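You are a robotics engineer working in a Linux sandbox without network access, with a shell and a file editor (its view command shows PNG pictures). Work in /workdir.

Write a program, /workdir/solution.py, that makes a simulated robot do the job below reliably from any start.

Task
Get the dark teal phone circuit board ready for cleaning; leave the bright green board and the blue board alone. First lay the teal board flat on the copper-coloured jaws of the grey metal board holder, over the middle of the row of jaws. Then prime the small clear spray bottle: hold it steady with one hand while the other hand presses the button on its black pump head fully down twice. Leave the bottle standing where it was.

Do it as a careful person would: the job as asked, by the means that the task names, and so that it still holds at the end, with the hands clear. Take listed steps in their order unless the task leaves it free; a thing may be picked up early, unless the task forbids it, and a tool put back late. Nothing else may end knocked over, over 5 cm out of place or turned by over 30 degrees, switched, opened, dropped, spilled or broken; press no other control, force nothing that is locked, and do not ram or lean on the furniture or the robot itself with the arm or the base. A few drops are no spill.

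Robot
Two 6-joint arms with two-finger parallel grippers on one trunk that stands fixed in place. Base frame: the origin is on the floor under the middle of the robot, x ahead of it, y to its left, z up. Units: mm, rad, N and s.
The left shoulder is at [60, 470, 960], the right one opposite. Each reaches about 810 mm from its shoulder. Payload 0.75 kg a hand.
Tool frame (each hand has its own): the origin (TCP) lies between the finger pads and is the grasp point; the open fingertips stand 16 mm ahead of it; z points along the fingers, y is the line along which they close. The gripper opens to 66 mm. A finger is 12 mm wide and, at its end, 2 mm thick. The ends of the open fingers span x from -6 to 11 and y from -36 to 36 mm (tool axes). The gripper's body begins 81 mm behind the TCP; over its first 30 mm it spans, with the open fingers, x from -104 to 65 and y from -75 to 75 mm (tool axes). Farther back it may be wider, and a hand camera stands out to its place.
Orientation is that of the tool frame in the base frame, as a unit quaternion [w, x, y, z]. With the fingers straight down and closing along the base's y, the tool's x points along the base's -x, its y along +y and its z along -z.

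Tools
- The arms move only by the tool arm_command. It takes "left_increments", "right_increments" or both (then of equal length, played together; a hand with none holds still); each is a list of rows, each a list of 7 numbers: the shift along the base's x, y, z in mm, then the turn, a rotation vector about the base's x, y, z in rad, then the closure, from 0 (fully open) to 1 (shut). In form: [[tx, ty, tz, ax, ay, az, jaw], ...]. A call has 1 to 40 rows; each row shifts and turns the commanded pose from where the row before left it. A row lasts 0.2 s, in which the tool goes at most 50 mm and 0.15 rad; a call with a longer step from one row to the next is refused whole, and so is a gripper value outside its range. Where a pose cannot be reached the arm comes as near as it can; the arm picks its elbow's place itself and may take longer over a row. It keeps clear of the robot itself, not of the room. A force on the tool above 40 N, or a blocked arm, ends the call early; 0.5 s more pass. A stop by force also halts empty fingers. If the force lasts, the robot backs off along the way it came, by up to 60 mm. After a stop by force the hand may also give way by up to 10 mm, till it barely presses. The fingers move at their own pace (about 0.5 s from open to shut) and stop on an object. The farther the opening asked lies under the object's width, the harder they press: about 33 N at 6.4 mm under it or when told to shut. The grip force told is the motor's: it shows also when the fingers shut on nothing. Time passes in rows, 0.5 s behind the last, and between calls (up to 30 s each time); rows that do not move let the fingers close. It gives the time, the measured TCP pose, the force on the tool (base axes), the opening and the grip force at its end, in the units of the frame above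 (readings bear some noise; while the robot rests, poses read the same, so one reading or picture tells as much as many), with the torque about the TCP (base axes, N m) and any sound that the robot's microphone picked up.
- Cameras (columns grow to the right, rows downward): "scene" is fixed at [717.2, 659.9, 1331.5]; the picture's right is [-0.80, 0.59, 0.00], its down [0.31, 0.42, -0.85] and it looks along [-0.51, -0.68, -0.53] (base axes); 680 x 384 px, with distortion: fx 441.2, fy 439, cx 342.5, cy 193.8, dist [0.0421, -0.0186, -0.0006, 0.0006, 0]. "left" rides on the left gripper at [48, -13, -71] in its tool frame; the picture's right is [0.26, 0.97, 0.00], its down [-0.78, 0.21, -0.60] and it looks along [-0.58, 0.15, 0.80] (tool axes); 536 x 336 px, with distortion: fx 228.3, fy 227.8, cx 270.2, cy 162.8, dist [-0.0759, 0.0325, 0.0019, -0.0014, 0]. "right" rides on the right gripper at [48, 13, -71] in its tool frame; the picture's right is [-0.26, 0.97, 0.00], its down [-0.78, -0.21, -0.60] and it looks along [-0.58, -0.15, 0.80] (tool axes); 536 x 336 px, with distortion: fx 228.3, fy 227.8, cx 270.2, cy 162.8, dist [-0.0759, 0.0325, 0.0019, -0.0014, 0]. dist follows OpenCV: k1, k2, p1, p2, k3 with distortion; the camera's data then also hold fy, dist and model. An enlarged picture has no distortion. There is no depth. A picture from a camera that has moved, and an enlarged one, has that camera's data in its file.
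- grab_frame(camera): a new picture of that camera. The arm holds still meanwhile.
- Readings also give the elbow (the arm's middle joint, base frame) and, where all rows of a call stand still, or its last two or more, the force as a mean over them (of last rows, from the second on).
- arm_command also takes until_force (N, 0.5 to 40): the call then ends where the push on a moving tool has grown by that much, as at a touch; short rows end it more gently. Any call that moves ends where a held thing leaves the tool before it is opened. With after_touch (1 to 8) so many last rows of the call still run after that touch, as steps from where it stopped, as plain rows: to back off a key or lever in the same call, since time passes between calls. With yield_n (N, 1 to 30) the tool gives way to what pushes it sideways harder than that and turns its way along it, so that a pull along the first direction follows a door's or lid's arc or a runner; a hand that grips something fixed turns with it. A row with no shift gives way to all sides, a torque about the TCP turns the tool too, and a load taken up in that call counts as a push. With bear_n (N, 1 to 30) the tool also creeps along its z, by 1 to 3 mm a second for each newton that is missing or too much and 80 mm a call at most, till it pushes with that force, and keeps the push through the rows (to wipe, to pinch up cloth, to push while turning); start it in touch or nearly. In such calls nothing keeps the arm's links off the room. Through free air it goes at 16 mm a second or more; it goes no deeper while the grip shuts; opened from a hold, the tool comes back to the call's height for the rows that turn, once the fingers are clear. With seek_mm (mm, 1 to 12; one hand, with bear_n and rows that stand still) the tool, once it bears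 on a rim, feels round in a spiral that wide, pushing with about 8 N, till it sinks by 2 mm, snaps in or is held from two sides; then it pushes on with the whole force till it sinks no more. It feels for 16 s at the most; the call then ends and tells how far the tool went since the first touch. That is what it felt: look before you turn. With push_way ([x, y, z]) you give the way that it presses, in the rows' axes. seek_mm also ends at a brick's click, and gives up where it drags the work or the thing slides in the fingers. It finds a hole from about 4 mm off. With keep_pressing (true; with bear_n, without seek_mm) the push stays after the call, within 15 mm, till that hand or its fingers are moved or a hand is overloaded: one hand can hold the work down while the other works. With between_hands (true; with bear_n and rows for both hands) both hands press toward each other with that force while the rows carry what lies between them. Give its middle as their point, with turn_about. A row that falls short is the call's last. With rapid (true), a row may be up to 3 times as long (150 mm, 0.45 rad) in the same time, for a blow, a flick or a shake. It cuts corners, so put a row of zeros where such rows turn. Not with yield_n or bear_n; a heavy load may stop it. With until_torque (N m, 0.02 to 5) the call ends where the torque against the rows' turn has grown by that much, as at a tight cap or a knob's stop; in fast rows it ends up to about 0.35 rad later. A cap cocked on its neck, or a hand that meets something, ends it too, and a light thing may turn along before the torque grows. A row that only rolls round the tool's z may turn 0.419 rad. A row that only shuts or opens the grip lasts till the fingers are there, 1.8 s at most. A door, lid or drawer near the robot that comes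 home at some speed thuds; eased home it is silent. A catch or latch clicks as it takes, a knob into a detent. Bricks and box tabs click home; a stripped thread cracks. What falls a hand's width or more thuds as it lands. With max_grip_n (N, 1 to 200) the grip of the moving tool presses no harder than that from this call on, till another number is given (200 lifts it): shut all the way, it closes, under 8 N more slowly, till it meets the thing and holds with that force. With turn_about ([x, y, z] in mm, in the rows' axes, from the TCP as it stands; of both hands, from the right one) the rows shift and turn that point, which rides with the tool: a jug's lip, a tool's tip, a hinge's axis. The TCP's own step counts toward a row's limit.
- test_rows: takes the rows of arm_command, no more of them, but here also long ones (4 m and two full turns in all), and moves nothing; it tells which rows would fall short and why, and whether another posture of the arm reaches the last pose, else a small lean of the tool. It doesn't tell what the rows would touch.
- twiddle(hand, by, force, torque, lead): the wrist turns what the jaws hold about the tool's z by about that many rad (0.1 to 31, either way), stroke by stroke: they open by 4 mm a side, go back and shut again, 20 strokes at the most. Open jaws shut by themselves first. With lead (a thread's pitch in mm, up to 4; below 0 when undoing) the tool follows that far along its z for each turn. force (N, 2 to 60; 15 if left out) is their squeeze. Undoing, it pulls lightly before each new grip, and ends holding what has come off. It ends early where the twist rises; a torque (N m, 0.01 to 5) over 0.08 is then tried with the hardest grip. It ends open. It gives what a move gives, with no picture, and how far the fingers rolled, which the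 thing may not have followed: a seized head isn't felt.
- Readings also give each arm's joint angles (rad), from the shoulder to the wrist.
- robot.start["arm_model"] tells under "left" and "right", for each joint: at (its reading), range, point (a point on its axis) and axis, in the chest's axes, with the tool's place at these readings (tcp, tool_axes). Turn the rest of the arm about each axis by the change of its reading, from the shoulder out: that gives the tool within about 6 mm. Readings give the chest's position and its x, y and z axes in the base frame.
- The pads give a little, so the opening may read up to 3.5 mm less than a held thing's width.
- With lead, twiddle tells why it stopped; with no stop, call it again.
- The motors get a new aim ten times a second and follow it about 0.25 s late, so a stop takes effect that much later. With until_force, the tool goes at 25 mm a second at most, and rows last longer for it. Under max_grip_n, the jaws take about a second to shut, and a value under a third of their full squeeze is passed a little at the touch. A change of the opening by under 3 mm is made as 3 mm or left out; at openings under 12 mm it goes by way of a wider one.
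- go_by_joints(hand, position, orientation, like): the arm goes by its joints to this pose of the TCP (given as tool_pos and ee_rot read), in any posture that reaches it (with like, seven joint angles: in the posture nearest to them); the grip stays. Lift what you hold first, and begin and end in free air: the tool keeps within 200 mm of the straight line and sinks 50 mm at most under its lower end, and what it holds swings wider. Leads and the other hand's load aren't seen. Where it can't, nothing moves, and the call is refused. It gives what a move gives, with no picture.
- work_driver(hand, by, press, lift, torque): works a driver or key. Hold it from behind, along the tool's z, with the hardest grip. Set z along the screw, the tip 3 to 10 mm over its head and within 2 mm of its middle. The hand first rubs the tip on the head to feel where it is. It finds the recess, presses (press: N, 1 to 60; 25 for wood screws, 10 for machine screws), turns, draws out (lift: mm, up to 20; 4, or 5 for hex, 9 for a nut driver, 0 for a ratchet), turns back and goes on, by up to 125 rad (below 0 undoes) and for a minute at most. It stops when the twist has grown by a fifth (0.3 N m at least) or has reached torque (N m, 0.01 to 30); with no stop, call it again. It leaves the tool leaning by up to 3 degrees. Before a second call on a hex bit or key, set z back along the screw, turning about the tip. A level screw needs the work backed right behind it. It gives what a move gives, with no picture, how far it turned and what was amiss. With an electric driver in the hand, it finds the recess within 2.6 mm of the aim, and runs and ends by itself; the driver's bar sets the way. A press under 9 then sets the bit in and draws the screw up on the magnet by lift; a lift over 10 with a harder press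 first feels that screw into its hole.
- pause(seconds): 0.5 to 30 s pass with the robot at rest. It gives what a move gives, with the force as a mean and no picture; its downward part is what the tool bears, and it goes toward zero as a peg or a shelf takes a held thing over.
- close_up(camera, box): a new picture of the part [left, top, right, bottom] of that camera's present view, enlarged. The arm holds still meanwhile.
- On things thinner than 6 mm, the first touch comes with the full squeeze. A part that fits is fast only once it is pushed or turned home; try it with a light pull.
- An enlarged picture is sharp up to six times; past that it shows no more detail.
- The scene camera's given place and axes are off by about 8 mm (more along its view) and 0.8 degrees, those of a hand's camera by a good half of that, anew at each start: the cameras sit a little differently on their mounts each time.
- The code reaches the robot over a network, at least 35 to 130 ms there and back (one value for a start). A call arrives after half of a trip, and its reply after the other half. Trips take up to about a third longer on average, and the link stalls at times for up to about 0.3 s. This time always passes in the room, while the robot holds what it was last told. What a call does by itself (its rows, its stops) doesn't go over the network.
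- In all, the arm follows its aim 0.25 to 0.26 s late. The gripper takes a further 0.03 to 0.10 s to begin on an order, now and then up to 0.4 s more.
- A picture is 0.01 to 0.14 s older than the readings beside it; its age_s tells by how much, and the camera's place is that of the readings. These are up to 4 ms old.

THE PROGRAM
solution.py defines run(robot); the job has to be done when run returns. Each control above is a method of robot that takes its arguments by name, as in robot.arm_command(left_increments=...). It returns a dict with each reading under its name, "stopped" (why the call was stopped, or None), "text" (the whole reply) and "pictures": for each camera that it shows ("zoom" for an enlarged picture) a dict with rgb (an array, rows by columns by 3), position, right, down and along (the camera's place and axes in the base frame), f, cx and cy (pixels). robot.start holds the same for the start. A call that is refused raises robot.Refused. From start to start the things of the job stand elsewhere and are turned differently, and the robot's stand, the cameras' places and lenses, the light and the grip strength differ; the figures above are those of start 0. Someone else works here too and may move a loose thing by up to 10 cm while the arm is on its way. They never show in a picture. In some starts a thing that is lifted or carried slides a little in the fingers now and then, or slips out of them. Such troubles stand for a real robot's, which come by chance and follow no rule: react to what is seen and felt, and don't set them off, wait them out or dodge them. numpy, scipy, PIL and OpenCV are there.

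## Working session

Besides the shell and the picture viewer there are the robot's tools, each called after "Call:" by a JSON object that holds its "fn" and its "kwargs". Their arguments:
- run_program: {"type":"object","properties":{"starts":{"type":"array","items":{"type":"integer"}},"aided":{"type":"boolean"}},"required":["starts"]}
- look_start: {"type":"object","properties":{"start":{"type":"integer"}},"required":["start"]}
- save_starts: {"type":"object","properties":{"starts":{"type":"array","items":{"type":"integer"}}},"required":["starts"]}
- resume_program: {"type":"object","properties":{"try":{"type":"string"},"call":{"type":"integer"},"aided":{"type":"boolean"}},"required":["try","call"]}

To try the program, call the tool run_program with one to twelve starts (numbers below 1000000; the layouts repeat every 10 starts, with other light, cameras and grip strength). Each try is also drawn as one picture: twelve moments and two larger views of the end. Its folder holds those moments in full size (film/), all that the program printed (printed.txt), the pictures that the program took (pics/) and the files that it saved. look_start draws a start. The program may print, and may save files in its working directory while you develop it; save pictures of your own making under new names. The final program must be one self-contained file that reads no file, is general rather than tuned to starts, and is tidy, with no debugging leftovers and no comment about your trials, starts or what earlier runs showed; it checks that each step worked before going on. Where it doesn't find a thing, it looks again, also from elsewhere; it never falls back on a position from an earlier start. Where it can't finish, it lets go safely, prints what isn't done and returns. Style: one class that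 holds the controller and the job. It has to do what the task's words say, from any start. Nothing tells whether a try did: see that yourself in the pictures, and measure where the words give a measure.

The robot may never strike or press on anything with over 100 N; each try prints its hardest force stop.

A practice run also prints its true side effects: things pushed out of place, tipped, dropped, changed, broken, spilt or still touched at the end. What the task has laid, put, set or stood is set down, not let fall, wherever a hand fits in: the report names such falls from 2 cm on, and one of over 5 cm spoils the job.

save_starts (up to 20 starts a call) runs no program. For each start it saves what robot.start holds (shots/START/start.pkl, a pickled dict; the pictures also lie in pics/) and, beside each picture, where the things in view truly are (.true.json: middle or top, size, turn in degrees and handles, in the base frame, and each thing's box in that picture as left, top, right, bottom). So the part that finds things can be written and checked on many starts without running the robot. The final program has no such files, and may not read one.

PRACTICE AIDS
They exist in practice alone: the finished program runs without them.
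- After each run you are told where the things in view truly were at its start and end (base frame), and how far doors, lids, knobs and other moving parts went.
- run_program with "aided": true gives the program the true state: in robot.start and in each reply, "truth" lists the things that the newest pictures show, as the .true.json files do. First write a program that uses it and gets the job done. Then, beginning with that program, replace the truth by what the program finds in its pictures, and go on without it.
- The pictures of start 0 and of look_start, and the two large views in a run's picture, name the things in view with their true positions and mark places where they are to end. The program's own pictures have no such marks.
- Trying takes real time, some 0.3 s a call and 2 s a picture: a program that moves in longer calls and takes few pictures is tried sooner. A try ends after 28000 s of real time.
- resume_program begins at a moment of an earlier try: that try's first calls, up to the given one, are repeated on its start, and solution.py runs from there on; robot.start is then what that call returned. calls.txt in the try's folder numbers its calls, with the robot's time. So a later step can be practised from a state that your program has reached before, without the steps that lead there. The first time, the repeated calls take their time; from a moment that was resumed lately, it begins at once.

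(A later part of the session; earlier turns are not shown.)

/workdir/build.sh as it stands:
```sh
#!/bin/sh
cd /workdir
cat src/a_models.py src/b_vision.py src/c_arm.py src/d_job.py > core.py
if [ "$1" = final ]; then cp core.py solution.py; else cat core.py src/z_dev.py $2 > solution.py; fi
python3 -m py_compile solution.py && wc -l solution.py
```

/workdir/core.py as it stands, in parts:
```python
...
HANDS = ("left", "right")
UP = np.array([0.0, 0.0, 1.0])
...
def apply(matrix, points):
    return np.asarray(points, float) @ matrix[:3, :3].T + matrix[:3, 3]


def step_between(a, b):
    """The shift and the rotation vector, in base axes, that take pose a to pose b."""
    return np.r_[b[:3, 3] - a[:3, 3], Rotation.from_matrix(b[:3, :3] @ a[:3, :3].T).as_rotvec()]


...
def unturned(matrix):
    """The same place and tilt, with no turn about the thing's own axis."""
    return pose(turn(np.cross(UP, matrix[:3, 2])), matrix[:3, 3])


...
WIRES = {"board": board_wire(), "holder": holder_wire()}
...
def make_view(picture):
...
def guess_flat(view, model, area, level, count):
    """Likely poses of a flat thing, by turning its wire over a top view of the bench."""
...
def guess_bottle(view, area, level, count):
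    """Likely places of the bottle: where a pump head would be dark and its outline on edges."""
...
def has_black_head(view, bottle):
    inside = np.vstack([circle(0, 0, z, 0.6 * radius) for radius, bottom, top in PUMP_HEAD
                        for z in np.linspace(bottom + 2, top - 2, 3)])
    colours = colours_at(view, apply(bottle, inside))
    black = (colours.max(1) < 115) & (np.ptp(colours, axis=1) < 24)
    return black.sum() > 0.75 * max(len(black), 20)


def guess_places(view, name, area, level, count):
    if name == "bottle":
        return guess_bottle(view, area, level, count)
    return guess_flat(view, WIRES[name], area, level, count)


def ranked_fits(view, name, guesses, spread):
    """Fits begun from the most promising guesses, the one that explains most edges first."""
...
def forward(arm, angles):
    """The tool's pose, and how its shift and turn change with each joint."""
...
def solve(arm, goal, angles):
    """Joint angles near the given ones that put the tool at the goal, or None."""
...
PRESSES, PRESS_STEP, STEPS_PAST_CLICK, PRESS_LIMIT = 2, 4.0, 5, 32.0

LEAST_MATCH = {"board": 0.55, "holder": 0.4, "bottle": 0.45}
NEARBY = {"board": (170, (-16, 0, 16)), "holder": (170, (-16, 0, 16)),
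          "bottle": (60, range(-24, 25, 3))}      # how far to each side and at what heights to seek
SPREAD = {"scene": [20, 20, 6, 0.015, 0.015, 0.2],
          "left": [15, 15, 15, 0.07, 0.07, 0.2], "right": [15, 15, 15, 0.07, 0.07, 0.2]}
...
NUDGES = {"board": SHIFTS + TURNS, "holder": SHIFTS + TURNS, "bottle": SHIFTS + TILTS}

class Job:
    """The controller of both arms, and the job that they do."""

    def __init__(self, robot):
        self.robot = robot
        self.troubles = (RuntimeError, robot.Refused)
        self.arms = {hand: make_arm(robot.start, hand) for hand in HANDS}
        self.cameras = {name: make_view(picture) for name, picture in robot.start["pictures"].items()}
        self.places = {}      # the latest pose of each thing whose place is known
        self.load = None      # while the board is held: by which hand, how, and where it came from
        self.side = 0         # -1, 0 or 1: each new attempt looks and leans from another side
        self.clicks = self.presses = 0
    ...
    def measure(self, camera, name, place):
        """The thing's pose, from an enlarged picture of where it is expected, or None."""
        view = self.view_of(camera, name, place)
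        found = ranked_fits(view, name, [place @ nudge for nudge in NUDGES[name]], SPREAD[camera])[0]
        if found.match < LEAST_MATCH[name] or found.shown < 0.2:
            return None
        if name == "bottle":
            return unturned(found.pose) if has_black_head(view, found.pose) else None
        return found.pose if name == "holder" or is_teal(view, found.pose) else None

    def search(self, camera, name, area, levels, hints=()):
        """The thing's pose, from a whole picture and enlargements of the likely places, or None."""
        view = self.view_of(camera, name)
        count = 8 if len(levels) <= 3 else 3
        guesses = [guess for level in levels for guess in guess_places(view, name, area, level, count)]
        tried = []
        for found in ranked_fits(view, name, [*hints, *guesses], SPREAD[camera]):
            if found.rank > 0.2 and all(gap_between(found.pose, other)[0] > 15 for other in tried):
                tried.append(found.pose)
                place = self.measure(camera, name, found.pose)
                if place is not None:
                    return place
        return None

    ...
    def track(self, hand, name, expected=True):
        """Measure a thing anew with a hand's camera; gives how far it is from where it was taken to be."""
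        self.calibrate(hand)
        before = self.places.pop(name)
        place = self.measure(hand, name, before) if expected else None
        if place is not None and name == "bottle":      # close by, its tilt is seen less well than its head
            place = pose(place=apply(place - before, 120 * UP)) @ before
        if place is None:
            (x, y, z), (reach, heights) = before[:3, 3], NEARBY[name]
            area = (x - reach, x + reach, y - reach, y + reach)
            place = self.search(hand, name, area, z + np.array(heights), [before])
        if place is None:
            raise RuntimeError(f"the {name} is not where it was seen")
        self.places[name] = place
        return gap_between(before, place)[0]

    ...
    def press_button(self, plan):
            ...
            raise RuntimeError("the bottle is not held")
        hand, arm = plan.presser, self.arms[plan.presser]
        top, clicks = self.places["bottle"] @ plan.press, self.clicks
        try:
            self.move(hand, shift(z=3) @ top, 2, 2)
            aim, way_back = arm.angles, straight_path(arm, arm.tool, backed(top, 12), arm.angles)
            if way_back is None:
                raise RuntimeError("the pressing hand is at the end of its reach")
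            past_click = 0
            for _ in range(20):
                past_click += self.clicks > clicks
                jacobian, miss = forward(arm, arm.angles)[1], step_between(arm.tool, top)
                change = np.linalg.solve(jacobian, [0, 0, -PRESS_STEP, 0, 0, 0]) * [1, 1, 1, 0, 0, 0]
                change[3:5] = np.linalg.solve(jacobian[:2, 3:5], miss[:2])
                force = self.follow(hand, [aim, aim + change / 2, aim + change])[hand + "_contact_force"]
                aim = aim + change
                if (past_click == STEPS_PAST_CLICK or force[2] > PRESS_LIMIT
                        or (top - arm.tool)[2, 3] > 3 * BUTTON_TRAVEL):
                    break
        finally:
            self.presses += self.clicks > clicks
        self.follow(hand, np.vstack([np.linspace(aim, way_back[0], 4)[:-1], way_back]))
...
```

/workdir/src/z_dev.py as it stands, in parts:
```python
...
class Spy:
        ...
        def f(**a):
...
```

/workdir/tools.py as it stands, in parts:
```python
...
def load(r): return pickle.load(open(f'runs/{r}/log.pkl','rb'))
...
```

```bash
cd /workdir && cp -r src old/src_candidate_1 && python3 - <<'E'
def sub(p,old,new):
    s=open(p).read(); assert s.count(old)==1,(p,old); open(p,'w').write(s.replace(old,new))
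sub('src/b_vision.py','''def guess_places(view, name, area, level, count):
    if name == "bottle":
        return guess_bottle(view, area, level, count)
    return guess_flat(view, WIRES[name], area, level, count)
''','''def guess_places(view, name, area, levels):
    count = 8 if len(levels) <= 3 else 3
    if name == "bottle":
        return [guess for level in levels for guess in guess_bottle(view, area, level, count)]
    return [guess for level in levels for guess in guess_flat(view, WIRES[name], area, level, count)]
''')
sub('src/d_job.py','''LEAST_MATCH = {"board": 0.55, "holder": 0.4, "bottle": 0.45}
''','''LEAST_MATCH = {"board": 0.55, "holder": 0.4, "bottle": 0.45}
SURE_MATCH = 0.7              # below this, a fit may have taken one of the bottle's rings for another
''')
sub('src/d_job.py','''

class Job:
''','''

def fit_near(view, name, place, spread):
    return ranked_fits(view, name, [place @ nudge for nudge in NUDGES[name]], spread)[0]


def surroundings(name, place):
    """The area and the levels in which to seek a thing that was last seen at the place."""
    (x, y, z), (reach, heights) = place[:3, 3], NEARBY[name]
    return (x - reach, x + reach, y - reach, y + reach), z + np.array(heights)


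class Job:
''')
sub('src/d_job.py','''        view = self.view_of(camera, name, place)
        found = ranked_fits(view, name, [place @ nudge for nudge in NUDGES[name]], SPREAD[camera])[0]
''','''        view, spread = self.view_of(camera, name, place), SPREAD[camera]
        found = fit_near(view, name, place, spread)
        if name == "bottle" and camera in HANDS and found.match < SURE_MATCH:
            rival = ranked_fits(view, name, guess_places(view, name, *surroundings(name, place)), spread)[0]
            found = max(found, fit_near(view, name, unturned(rival.pose), spread), key=lambda one: one.rank)
''')
sub('src/d_job.py','''        view = self.view_of(camera, name)
        count = 8 if len(levels) <= 3 else 3
        guesses = [guess for level in levels for guess in guess_places(view, name, area, level, count)]
        tried = []
        for found in ranked_fits(view, name, [*hints, *guesses], SPREAD[camera]):
''','''        view, tried = self.view_of(camera, name), []
        guesses = [*hints, *guess_places(view, name, area, levels)]
        for found in ranked_fits(view, name, guesses, SPREAD[camera]):
''')
sub('src/d_job.py','''            (x, y, z), (reach, heights) = before[:3, 3], NEARBY[name]
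            area = (x - reach, x + reach, y - reach, y + reach)
            place = self.search(hand, name, area, z + np.array(heights), [before])
''','''            place = self.search(hand, name, *surroundings(name, before), [before])
''')
sub('src/d_job.py','''            past_click = 0
            for _ in range(20):
                past_click += self.clicks > clicks
                jacobian, miss = forward(arm, arm.angles)[1], step_between(arm.tool, top)
                change = np.linalg.solve(jacobian, [0, 0, -PRESS_STEP, 0, 0, 0]) * [1, 1, 1, 0, 0, 0]
''','''            past_click, force = 0, np.zeros(3)
            for _ in range(20):
                past_click += self.clicks > clicks
                step = PRESS_STEP if force[2] < 0.75 * PRESS_LIMIT else PRESS_STEP / 2
                jacobian, miss = forward(arm, arm.angles)[1], step_between(arm.tool, top)
                change = np.linalg.solve(jacobian, [0, 0, -step, 0, 0, 0]) * [1, 1, 1, 0, 0, 0]
''')
E
./build.sh final && awk '{ if (length($0)>110) print NR": "length($0) }' solution.py
cat > climb2.py <<'E'
import glob,pickle,time
from multiprocessing import Pool
from core import *
cv2.setNumThreads(1)
def view_of(e):
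    v=make_view(e['pic']); v.pose=e['pose']
    v.clear=np.unpackbits(e['fits'][-1]['clear'])[:v.clear.size].reshape(v.clear.shape)
    return v
def head(p): return apply(p,120*UP)
def work(f):
    out=[]
    for k,e in enumerate(pickle.load(open(f,'rb'))):
        if e['cam']=='scene' or not e['fits'] or e['fits'][0]['name']!='bottle' or 'dist' in e['pic'] and np.any(e['pic']['dist']): continue
        if e['fits'][0]['match']>=0.71: continue
        v=view_of(e); g=e['fits'][0]['guess']; sp=SPREAD[e['cam']]
        a=fit_near(v,'bottle',g,sp)
        if a.match>=SURE_MATCH: continue
        t=time.process_time()
        r=ranked_fits(v,'bottle',guess_places(v,'bottle',*surroundings('bottle',g)),sp)[0]
        b=max(a,fit_near(v,'bottle',unturned(r.pose),sp),key=lambda q:q.rank)
        out.append((f[5:18],k,e['cam'],a.match,b.match,np.linalg.norm(head(a.pose)-head(b.pose)),has_black_head(v,b.pose),time.process_time()-t))
    return out
if __name__=='__main__':
    fs=sorted(glob.glob('runs/01[789]_start*/log.pkl')+glob.glob('runs/023*/log.pkl'))
    R=sum(Pool(2).map(work,fs,1),[])
    print(len(R),np.mean([r[-1] for r in R]), 'min after',min(r[4] for r in R))
    for r in R:
        if r[5]>1.5 or not r[6] or r[4]<0.65: print('%s #%d %s %.2f -> %.2f moved %.1f black %s'%r[:7])
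E
OMP_NUM_THREADS=1 OPENBLAS_NUM_THREADS=1 timeout 570 python3 climb2.py
```

```text
1090 solution.py
29 3.993053266482759 min after 0.595481927054269
017_start45/l #31 left 0.63 -> 0.65 moved 0.0 black True
017_start46/l #44 right 0.67 -> 0.69 moved 3.9 black True
017_start49/l #32 right 0.61 -> 0.66 moved 7.3 black True
017_start49/l #34 right 0.54 -> 0.74 moved 4.9 black True
017_start49/l #38 right 0.68 -> 0.84 moved 3.8 black True
017_start49/l #44 right 0.40 -> 0.63 moved 30.1 black True
017_start49/l #46 right 0.60 -> 0.60 moved 0.0 black True
017_start49/l #51 right 0.43 -> 0.62 moved 8.2 black True
018_start49/l #38 right 0.59 -> 0.97 moved 23.8 black True
018_start50/l #36 right 0.64 -> 0.64 moved 0.0 black True
023_start1069 #43 right 0.62 -> 0.86 moved 5.9 black True
023_start1069 #49 right 0.46 -> 0.73 moved 10.5 black True
023_start1069 #50 right 0.43 -> 0.71 moved 17.3 black True
023_start1069 #57 right 0.44 -> 0.84 moved 19.5 black True
```

```bash
cd /workdir && python3 - <<'E'
def sub(p,old,new):
    s=open(p).read(); assert s.count(old)==1,(p,old); open(p,'w').write(s.replace(old,new))
sub('src/d_job.py','''            found = max(found, fit_near(view, name, unturned(rival.pose), spread), key=lambda one: one.rank)
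''','''            refits = [fit_near(view, name, unturned(one.pose), spread) for one in (found, rival)]
            found = max(found, *refits, key=lambda one: one.rank)
''')
sub('climb2.py',"b=max(a,fit_near(v,'bottle',unturned(r.pose),sp),key=lambda q:q.rank)","b=max(a,*[fit_near(v,'bottle',unturned(q.pose),sp) for q in (a,r)],key=lambda q:q.rank)")
E
./build.sh final && OMP_NUM_THREADS=1 OPENBLAS_NUM_THREADS=1 timeout 570 python3 climb2.py; ./build.sh
```

```text
1091 solution.py
29 4.719898529241379 min after 0.623279869133699
017_start46/l #44 right 0.67 -> 0.69 moved 3.9 black True
017_start49/l #32 right 0.61 -> 0.66 moved 7.3 black True
017_start49/l #34 right 0.54 -> 0.74 moved 4.9 black True
017_start49/l #44 right 0.40 -> 0.63 moved 30.1 black True
017_start49/l #46 right 0.60 -> 0.62 moved 7.5 black True
017_start49/l #51 right 0.43 -> 0.62 moved 8.2 black True
018_start49/l #38 right 0.59 -> 0.97 moved 23.8 black True
018_start50/l #36 right 0.64 -> 0.87 moved 2.8 black True
023_start1069 #43 right 0.62 -> 0.86 moved 5.9 black True
023_start1069 #49 right 0.46 -> 0.73 moved 10.5 black True
023_start1069 #50 right 0.43 -> 0.71 moved 17.3 black True
023_start1069 #57 right 0.44 -> 0.84 moved 19.5 black True
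1161 solution.py
```

```bash
cd /workdir && cat src/exp5.py | cut -c1-220 && ./build.sh dev src/exp5.py
```

```text
_follow, _pressb = Dev.follow, Dev.press_button
def _f(self, hand, path):
    r = _follow(self, hand, path)
    if getattr(self, 'c0', None) is not None and self.clicks > self.c0 and len(path) == 3:
        self.robot.grab_frame(camera='left'); t = self.robot.truth
        t = t['things'] if isinstance(t, dict) else t
        b = [x for x in t if 'button' in x['name']]
        self.depths.append((b[0] if b else None, r[hand + '_contact_force'][2]))
    return r
def _p(self, plan):
    self.c0, self.depths = self.clicks, []
    try: _pressb(self, plan)
    finally:
        self.c0 = None
        note('DEPTHS', [({k: v for k, v in d.items() if 'sli' in k or 'joint' in k or 'mov' in k} if d else None, f) for d, f in self.depths], self.depths[-1:])
Dev.follow, Dev.press_button = _f, _p
Dev.run = lambda self: self.attempt(self.prime_bottle, 2)
1179 solution.py
```

Call:
{"fn": "run_program", "kwargs": {"starts": [49,1069,564], "aided": true}}

```text
start 49: the program ran to its end; ended at 118 s after 74 calls; force stops 0; side effects: none; picture: runs/024_start49/film.png
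truly, at the start (base frame, mm): phone mainboard middle [512.0, 283.0, 742.0], turned -22.0 degrees; board holder jaws top [471.0, 50.0, 760.0], turned -90.0 degrees; small spray bottle middle [430.0, -100.0, 792.0], turned -90.0 degrees; spray button middle [430.0, -100.0, 865.0], slid to -0.0 (shut 0.0, open 4.0); spray pump head middle [430.0, -100.0, 800.0], turned -90.0 degrees; chip clamp slider middle [423.0, 96.0, 757.0], slid to 0.0 (shut 0.0, open 20.0); chip clamp lever middle [419.0, 33.0, 757.0], turned to 0.0 degrees (shut 0.0, open 80.0); left holder jaw middle [471.0, 79.0, 757.0], slid to 0.0 (shut -4.0, open 16.0); holder screw knob middle [471.0, 93.0, 751.0], turned to 0.0 degrees (shut -480.0, open 1920.0); circuit board holder middle [451.0, 50.0, 752.0], turned -90.0 degrees; right holder jaw middle [471.0, 21.0, 757.0], slid to -0.0 (shut -4.0, open 16.0); phone mainboard middle [585.0, -316.0, 746.0], turned -89.0 degrees; cotton swab middle [638.0, 280.0, 742.0], turned -138.0 degrees
truly, at the end (base frame, mm): phone mainboard middle [512.0, 283.0, 742.0], turned -22.0 degrees; board holder jaws top [471.0, 50.0, 760.0], turned -90.0 degrees; small spray bottle middle [429.0, -100.0, 792.0], turned -90.0 degrees; spray button middle [429.0, -100.0, 865.0], slid to -0.0 (shut 0.0, open 4.0); spray pump head middle [429.0, -100.0, 800.0], turned -90.0 degrees; chip clamp lever middle [419.0, 33.0, 757.0], turned to 0.0 degrees (shut 0.0, open 80.0); right holder jaw middle [471.0, 21.0, 757.0], slid to -0.0 (shut -4.0, open 16.0); circuit board holder middle [451.0, 50.0, 752.0], turned -90.0 degrees; chip clamp slider middle [423.0, 96.0, 757.0], slid to 0.0 (shut 0.0, open 20.0); left holder jaw middle [471.0, 79.0, 757.0], slid to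 0.0 (shut -4.0, open 16.0); holder screw knob middle [471.0, 93.0, 751.0], turned to 0.0 degrees (shut -480.0, open 1920.0); microfibre cloth middle [653.0, -102.0, 743.0], its own corners [[555.0, -9.0, 743.0], [559.0, -195.0, 743.0], [745.0, -192.0, 743.0], [741.0, -6.0, 743.0]], 100% lying open; flat precision screwdriver middle [706.0, 44.0, 746.0], turned 14.0 degrees; cross precision screwdriver middle [721.0, 90.0, 746.0], turned -6.0 degrees; cotton swab middle [676.0, 218.0, 742.0], turned -96.0 degrees; phone mainboard middle [585.0, -316.0, 746.0], turned -89.0 degrees
truly, parts that move: spray button slides from 0 (shut) to 4 (open) mm: -0 at the start, -0 to 4.4 on the way, -0 at the end; chip clamp slider slides from 0 (shut) to 20 (open) mm: 0 at the start, 0 to 0 on the way, 0 at the end; chip clamp lever turns from 0 (shut) to 80 (open) degrees: 0 at the start, 0 to 0 on the way, 0 at the end; left holder jaw slides from -4 (shut) to 16 (open) mm: 0 at the start, 0 to 0 on the way, 0 at the end; holder screw knob turns from -480 (shut) to 1920 (open) degrees: 0 at the start, 0 to 0 on the way, 0 at the end; right holder jaw slides from -4 (shut) to 16 (open) mm: -0 at the start, -0 to -0 on the way, -0 at the end

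start 1069: the program ran to its end; ended at 123 s after 79 calls; force stops 0; side effects: none; picture: runs/024_start1069/film.png
truly, at the start (base frame, mm): phone mainboard middle [512.0, 283.0, 742.0], turned -22.0 degrees; board holder jaws top [471.0, 50.0, 760.0], turned -90.0 degrees; small spray bottle middle [430.0, -100.0, 792.0], turned -90.0 degrees; spray button middle [430.0, -100.0, 865.0], slid to -0.0 (shut 0.0, open 4.0); chip clamp slider middle [423.0, 95.0, 757.0], slid to 0.0 (shut 0.0, open 20.0); spray pump head middle [430.0, -100.0, 800.0], turned -90.0 degrees; chip clamp lever middle [419.0, 33.0, 757.0], turned to 0.0 degrees (shut 0.0, open 80.0); left holder jaw middle [471.0, 79.0, 757.0], slid to 0.0 (shut -4.0, open 16.0); holder screw knob middle [471.0, 93.0, 751.0], turned to 0.0 degrees (shut -480.0, open 1920.0); circuit board holder middle [451.0, 50.0, 752.0], turned -90.0 degrees; right holder jaw middle [471.0, 21.0, 757.0], slid to -0.0 (shut -4.0, open 16.0); cotton swab middle [638.0, 279.0, 742.0], turned -138.0 degrees
truly, at the end (base frame, mm): phone mainboard middle [512.0, 283.0, 742.0], turned -22.0 degrees; board holder jaws top [471.0, 50.0, 760.0], turned -90.0 degrees; small spray bottle middle [429.0, -101.0, 792.0], turned -90.0 degrees; spray button middle [429.0, -101.0, 865.0], slid to -0.0 (shut 0.0, open 4.0); spray pump head middle [429.0, -101.0, 800.0], turned -90.0 degrees; chip clamp lever middle [419.0, 33.0, 757.0], turned to 0.0 degrees (shut 0.0, open 80.0); right holder jaw middle [471.0, 21.0, 757.0], slid to -0.0 (shut -4.0, open 16.0); circuit board holder middle [451.0, 50.0, 752.0], turned -90.0 degrees; chip clamp slider middle [423.0, 95.0, 757.0], slid to 0.0 (shut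 0.0, open 20.0); left holder jaw middle [471.0, 79.0, 757.0], slid to 0.0 (shut -4.0, open 16.0); holder screw knob middle [471.0, 93.0, 751.0], turned to 0.0 degrees (shut -480.0, open 1920.0); microfibre cloth middle [653.0, -102.0, 743.0], its own corners [[555.0, -9.0, 743.0], [559.0, -195.0, 743.0], [745.0, -192.0, 743.0], [741.0, -7.0, 743.0]], 100% lying open; flat precision screwdriver middle [706.0, 44.0, 746.0], turned 14.0 degrees; cross precision screwdriver middle [721.0, 90.0, 746.0], turned -6.0 degrees; phone mainboard middle [585.0, -316.0, 746.0], turned -89.0 degrees; board tray middle [615.0, -315.0, 747.0], turned -88.0 degrees
truly, parts that move: spray button slides from 0 (shut) to 4 (open) mm: -0 at the start, -0 to 4.4 on the way, -0 at the end; chip clamp slider slides from 0 (shut) to 20 (open) mm: 0 at the start, 0 to 0 on the way, 0 at the end; chip clamp lever turns from 0 (shut) to 80 (open) degrees: 0 at the start, 0 to 0 on the way, 0 at the end; left holder jaw slides from -4 (shut) to 16 (open) mm: 0 at the start, 0 to 0 on the way, 0 at the end; holder screw knob turns from -480 (shut) to 1920 (open) degrees: 0 at the start, 0 to 0 on the way, 0 at the end; right holder jaw slides from -4 (shut) to 16 (open) mm: -0 at the start, -0 to -0 on the way, -0 at the end

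start 564: the program ran to its end; ended at 117 s after 78 calls; force stops 0; side effects: none; picture: runs/024_start564/film.png
truly, at the start (base frame, mm): phone mainboard middle [307.0, 281.0, 742.0], turned 178.0 degrees; board holder jaws top [421.0, 50.0, 760.0], turned -90.0 degrees; small spray bottle middle [380.0, -100.0, 792.0], turned -90.0 degrees; spray button middle [380.0, -100.0, 865.0], slid to -0.0 (shut 0.0, open 4.0); spray pump head middle [380.0, -100.0, 800.0], turned -90.0 degrees; chip clamp slider middle [373.0, 96.0, 757.0], slid to 0.0 (shut 0.0, open 20.0); left holder jaw middle [421.0, 79.0, 757.0], slid to 0.0 (shut -4.0, open 16.0); chip clamp lever middle [369.0, 33.0, 757.0], turned to 0.0 degrees (shut 0.0, open 80.0); holder screw knob middle [421.0, 93.0, 751.0], turned to 0.0 degrees (shut -480.0, open 1920.0); circuit board holder middle [401.0, 50.0, 752.0], turned -90.0 degrees; right holder jaw middle [421.0, 21.0, 757.0], slid to -0.0 (shut -4.0, open 16.0)
truly, at the end (base frame, mm): phone mainboard middle [307.0, 281.0, 742.0], turned 178.0 degrees; board holder jaws top [421.0, 50.0, 760.0], turned -90.0 degrees; small spray bottle middle [384.0, -98.0, 792.0], turned -89.0 degrees; spray button middle [384.0, -98.0, 865.0], slid to -0.0 (shut 0.0, open 4.0); spray pump head middle [384.0, -98.0, 800.0], turned -89.0 degrees; chip clamp lever middle [369.0, 33.0, 757.0], turned to 0.0 degrees (shut 0.0, open 80.0); right holder jaw middle [421.0, 21.0, 757.0], slid to -0.0 (shut -4.0, open 16.0); circuit board holder middle [401.0, 50.0, 752.0], turned -90.0 degrees; chip clamp slider middle [373.0, 96.0, 757.0], slid to 0.0 (shut 0.0, open 20.0); left holder jaw middle [421.0, 79.0, 757.0], slid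 to 0.0 (shut -4.0, open 16.0); holder screw knob middle [421.0, 93.0, 751.0], turned to 0.0 degrees (shut -480.0, open 1920.0); microfibre cloth middle [603.0, -102.0, 743.0], its own corners [[505.0, -9.0, 743.0], [509.0, -195.0, 743.0], [695.0, -192.0, 743.0], [691.0, -6.0, 743.0]], 100% lying open; flat precision screwdriver middle [656.0, 44.0, 746.0], turned 14.0 degrees; cross precision screwdriver middle [671.0, 90.0, 746.0], turned -6.0 degrees; cotton swab middle [626.0, 218.0, 742.0], turned -96.0 degrees; phone mainboard middle [535.0, -316.0, 746.0], turned -89.0 degrees
truly, parts that move: spray button slides from 0 (shut) to 4 (open) mm: -0 at the start, -0 to 4.4 on the way, -0 at the end; chip clamp slider slides from 0 (shut) to 20 (open) mm: 0 at the start, 0 to 0 on the way, 0 at the end; left holder jaw slides from -4 (shut) to 16 (open) mm: 0 at the start, 0 to 0 on the way, 0 at the end; chip clamp lever turns from 0 (shut) to 80 (open) degrees: 0 at the start, 0 to 0 on the way, 0 at the end; holder screw knob turns from -480 (shut) to 1920 (open) degrees: 0 at the start, 0 to 0 on the way, 0 at the end; right holder jaw slides from -4 (shut) to 16 (open) mm: -0 at the start, -0 to -0 on the way, -0 at the end
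```

```bash
cd /workdir && for s in 49 1069 564; do echo $s; grep -h "DEPTHS" runs/024_start$s/notes.txt | cut -c1-330; grep -h "RECOVER" runs/024_start$s/notes.txt; done; ./build.sh final && cp solution.py old/final_candidate_2.py && md5sum solution.py && awk '{ if (length($0)>110) print NR": "length($0) }' solution.py
```

```text
49
DEPTHS [({'moves': 'slides'}, 17.1), ({'moves': 'slides'}, 15.4), ({'moves': 'slides'}, 19.8), ({'moves': 'slides'}, 19.9), ({'moves': 'slides'}, 27.2), ({'moves': 'slides'}, 28.2)] [({'name': 'spray button', 'centre': [430.0, -100.0, 861.0], 'handles': [[430.0, -100.0, 868.0]], 'moves': 'slides', 'axis': [0.0, 0.0, -1.0], 'now'
DEPTHS [({'moves': 'slides'}, 17.8), ({'moves': 'slides'}, 18.7), ({'moves': 'slides'}, 16.1), ({'moves': 'slides'}, 23.8), ({'moves': 'slides'}, 24.8), ({'moves': 'slides'}, 29.5)] [({'name': 'spray button', 'centre': [429.0, -100.0, 861.0], 'handles': [[429.0, -100.0, 868.0]], 'moves': 'slides', 'axis': [0.0, 0.0, -1.0], 'now'
1069
DEPTHS [({'moves': 'slides'}, 17.3), ({'moves': 'slides'}, 15.6), ({'moves': 'slides'}, 21.6), ({'moves': 'slides'}, 24.2), ({'moves': 'slides'}, 23.4), ({'moves': 'slides'}, 31.6)] [({'name': 'spray button', 'centre': [429.0, -100.0, 861.0], 'handles': [[429.0, -100.0, 868.0]], 'moves': 'slides', 'axis': [0.0, 0.0, -1.0], 'now'
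DEPTHS [({'moves': 'slides'}, 14.4), ({'moves': 'slides'}, 17.8), ({'moves': 'slides'}, 17.6), ({'moves': 'slides'}, 18.1), ({'moves': 'slides'}, 25.5), ({'moves': 'slides'}, 22.5)] [({'name': 'spray button', 'centre': [429.0, -100.0, 861.0], 'handles': [[429.0, -100.0, 868.0]], 'moves': 'slides', 'axis': [0.0, 0.0, -1.0], 'now'
564
DEPTHS [({'moves': 'slides'}, 17.9), ({'moves': 'slides'}, 20.1), ({'moves': 'slides'}, 21.7), ({'moves': 'slides'}, 26.0), ({'moves': 'slides'}, 26.5), ({'moves': 'slides'}, 30.0)] [({'name': 'spray button', 'centre': [384.0, -98.0, 861.0], 'handles': [[384.0, -97.0, 868.0]], 'moves': 'slides', 'axis': [-0.01, -0.01, -1.0], 'no
DEPTHS [({'moves': 'slides'}, 18.9), ({'moves': 'slides'}, 22.2), ({'moves': 'slides'}, 22.2), ({'moves': 'slides'}, 29.1), ({'moves': 'slides'}, 28.8), ({'moves': 'slides'}, 31.9)] [({'name': 'spray button', 'centre': [384.0, -97.0, 861.0], 'handles': [[384.0, -97.0, 868.0]], 'moves': 'slides', 'axis': [0.0, 0.0, -1.0], 'now': 
1091 solution.py
4e9d363ed23b8048f3931fa1008f1cd6  solution.py
```

```bash
cd /workdir && grep -h DEPTHS runs/024_start*/notes.txt | grep -o "'now': [-0-9.]*" | tr '\n' ' '; md5sum solution.py; grep -c "development harness" solution.py
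```

```text
'now': 4.4 'now': 4.4 'now': 4.4 'now': 4.4 'now': 4.4 'now': 4.4 4e9d363ed23b8048f3931fa1008f1cd6  solution.py
0
```

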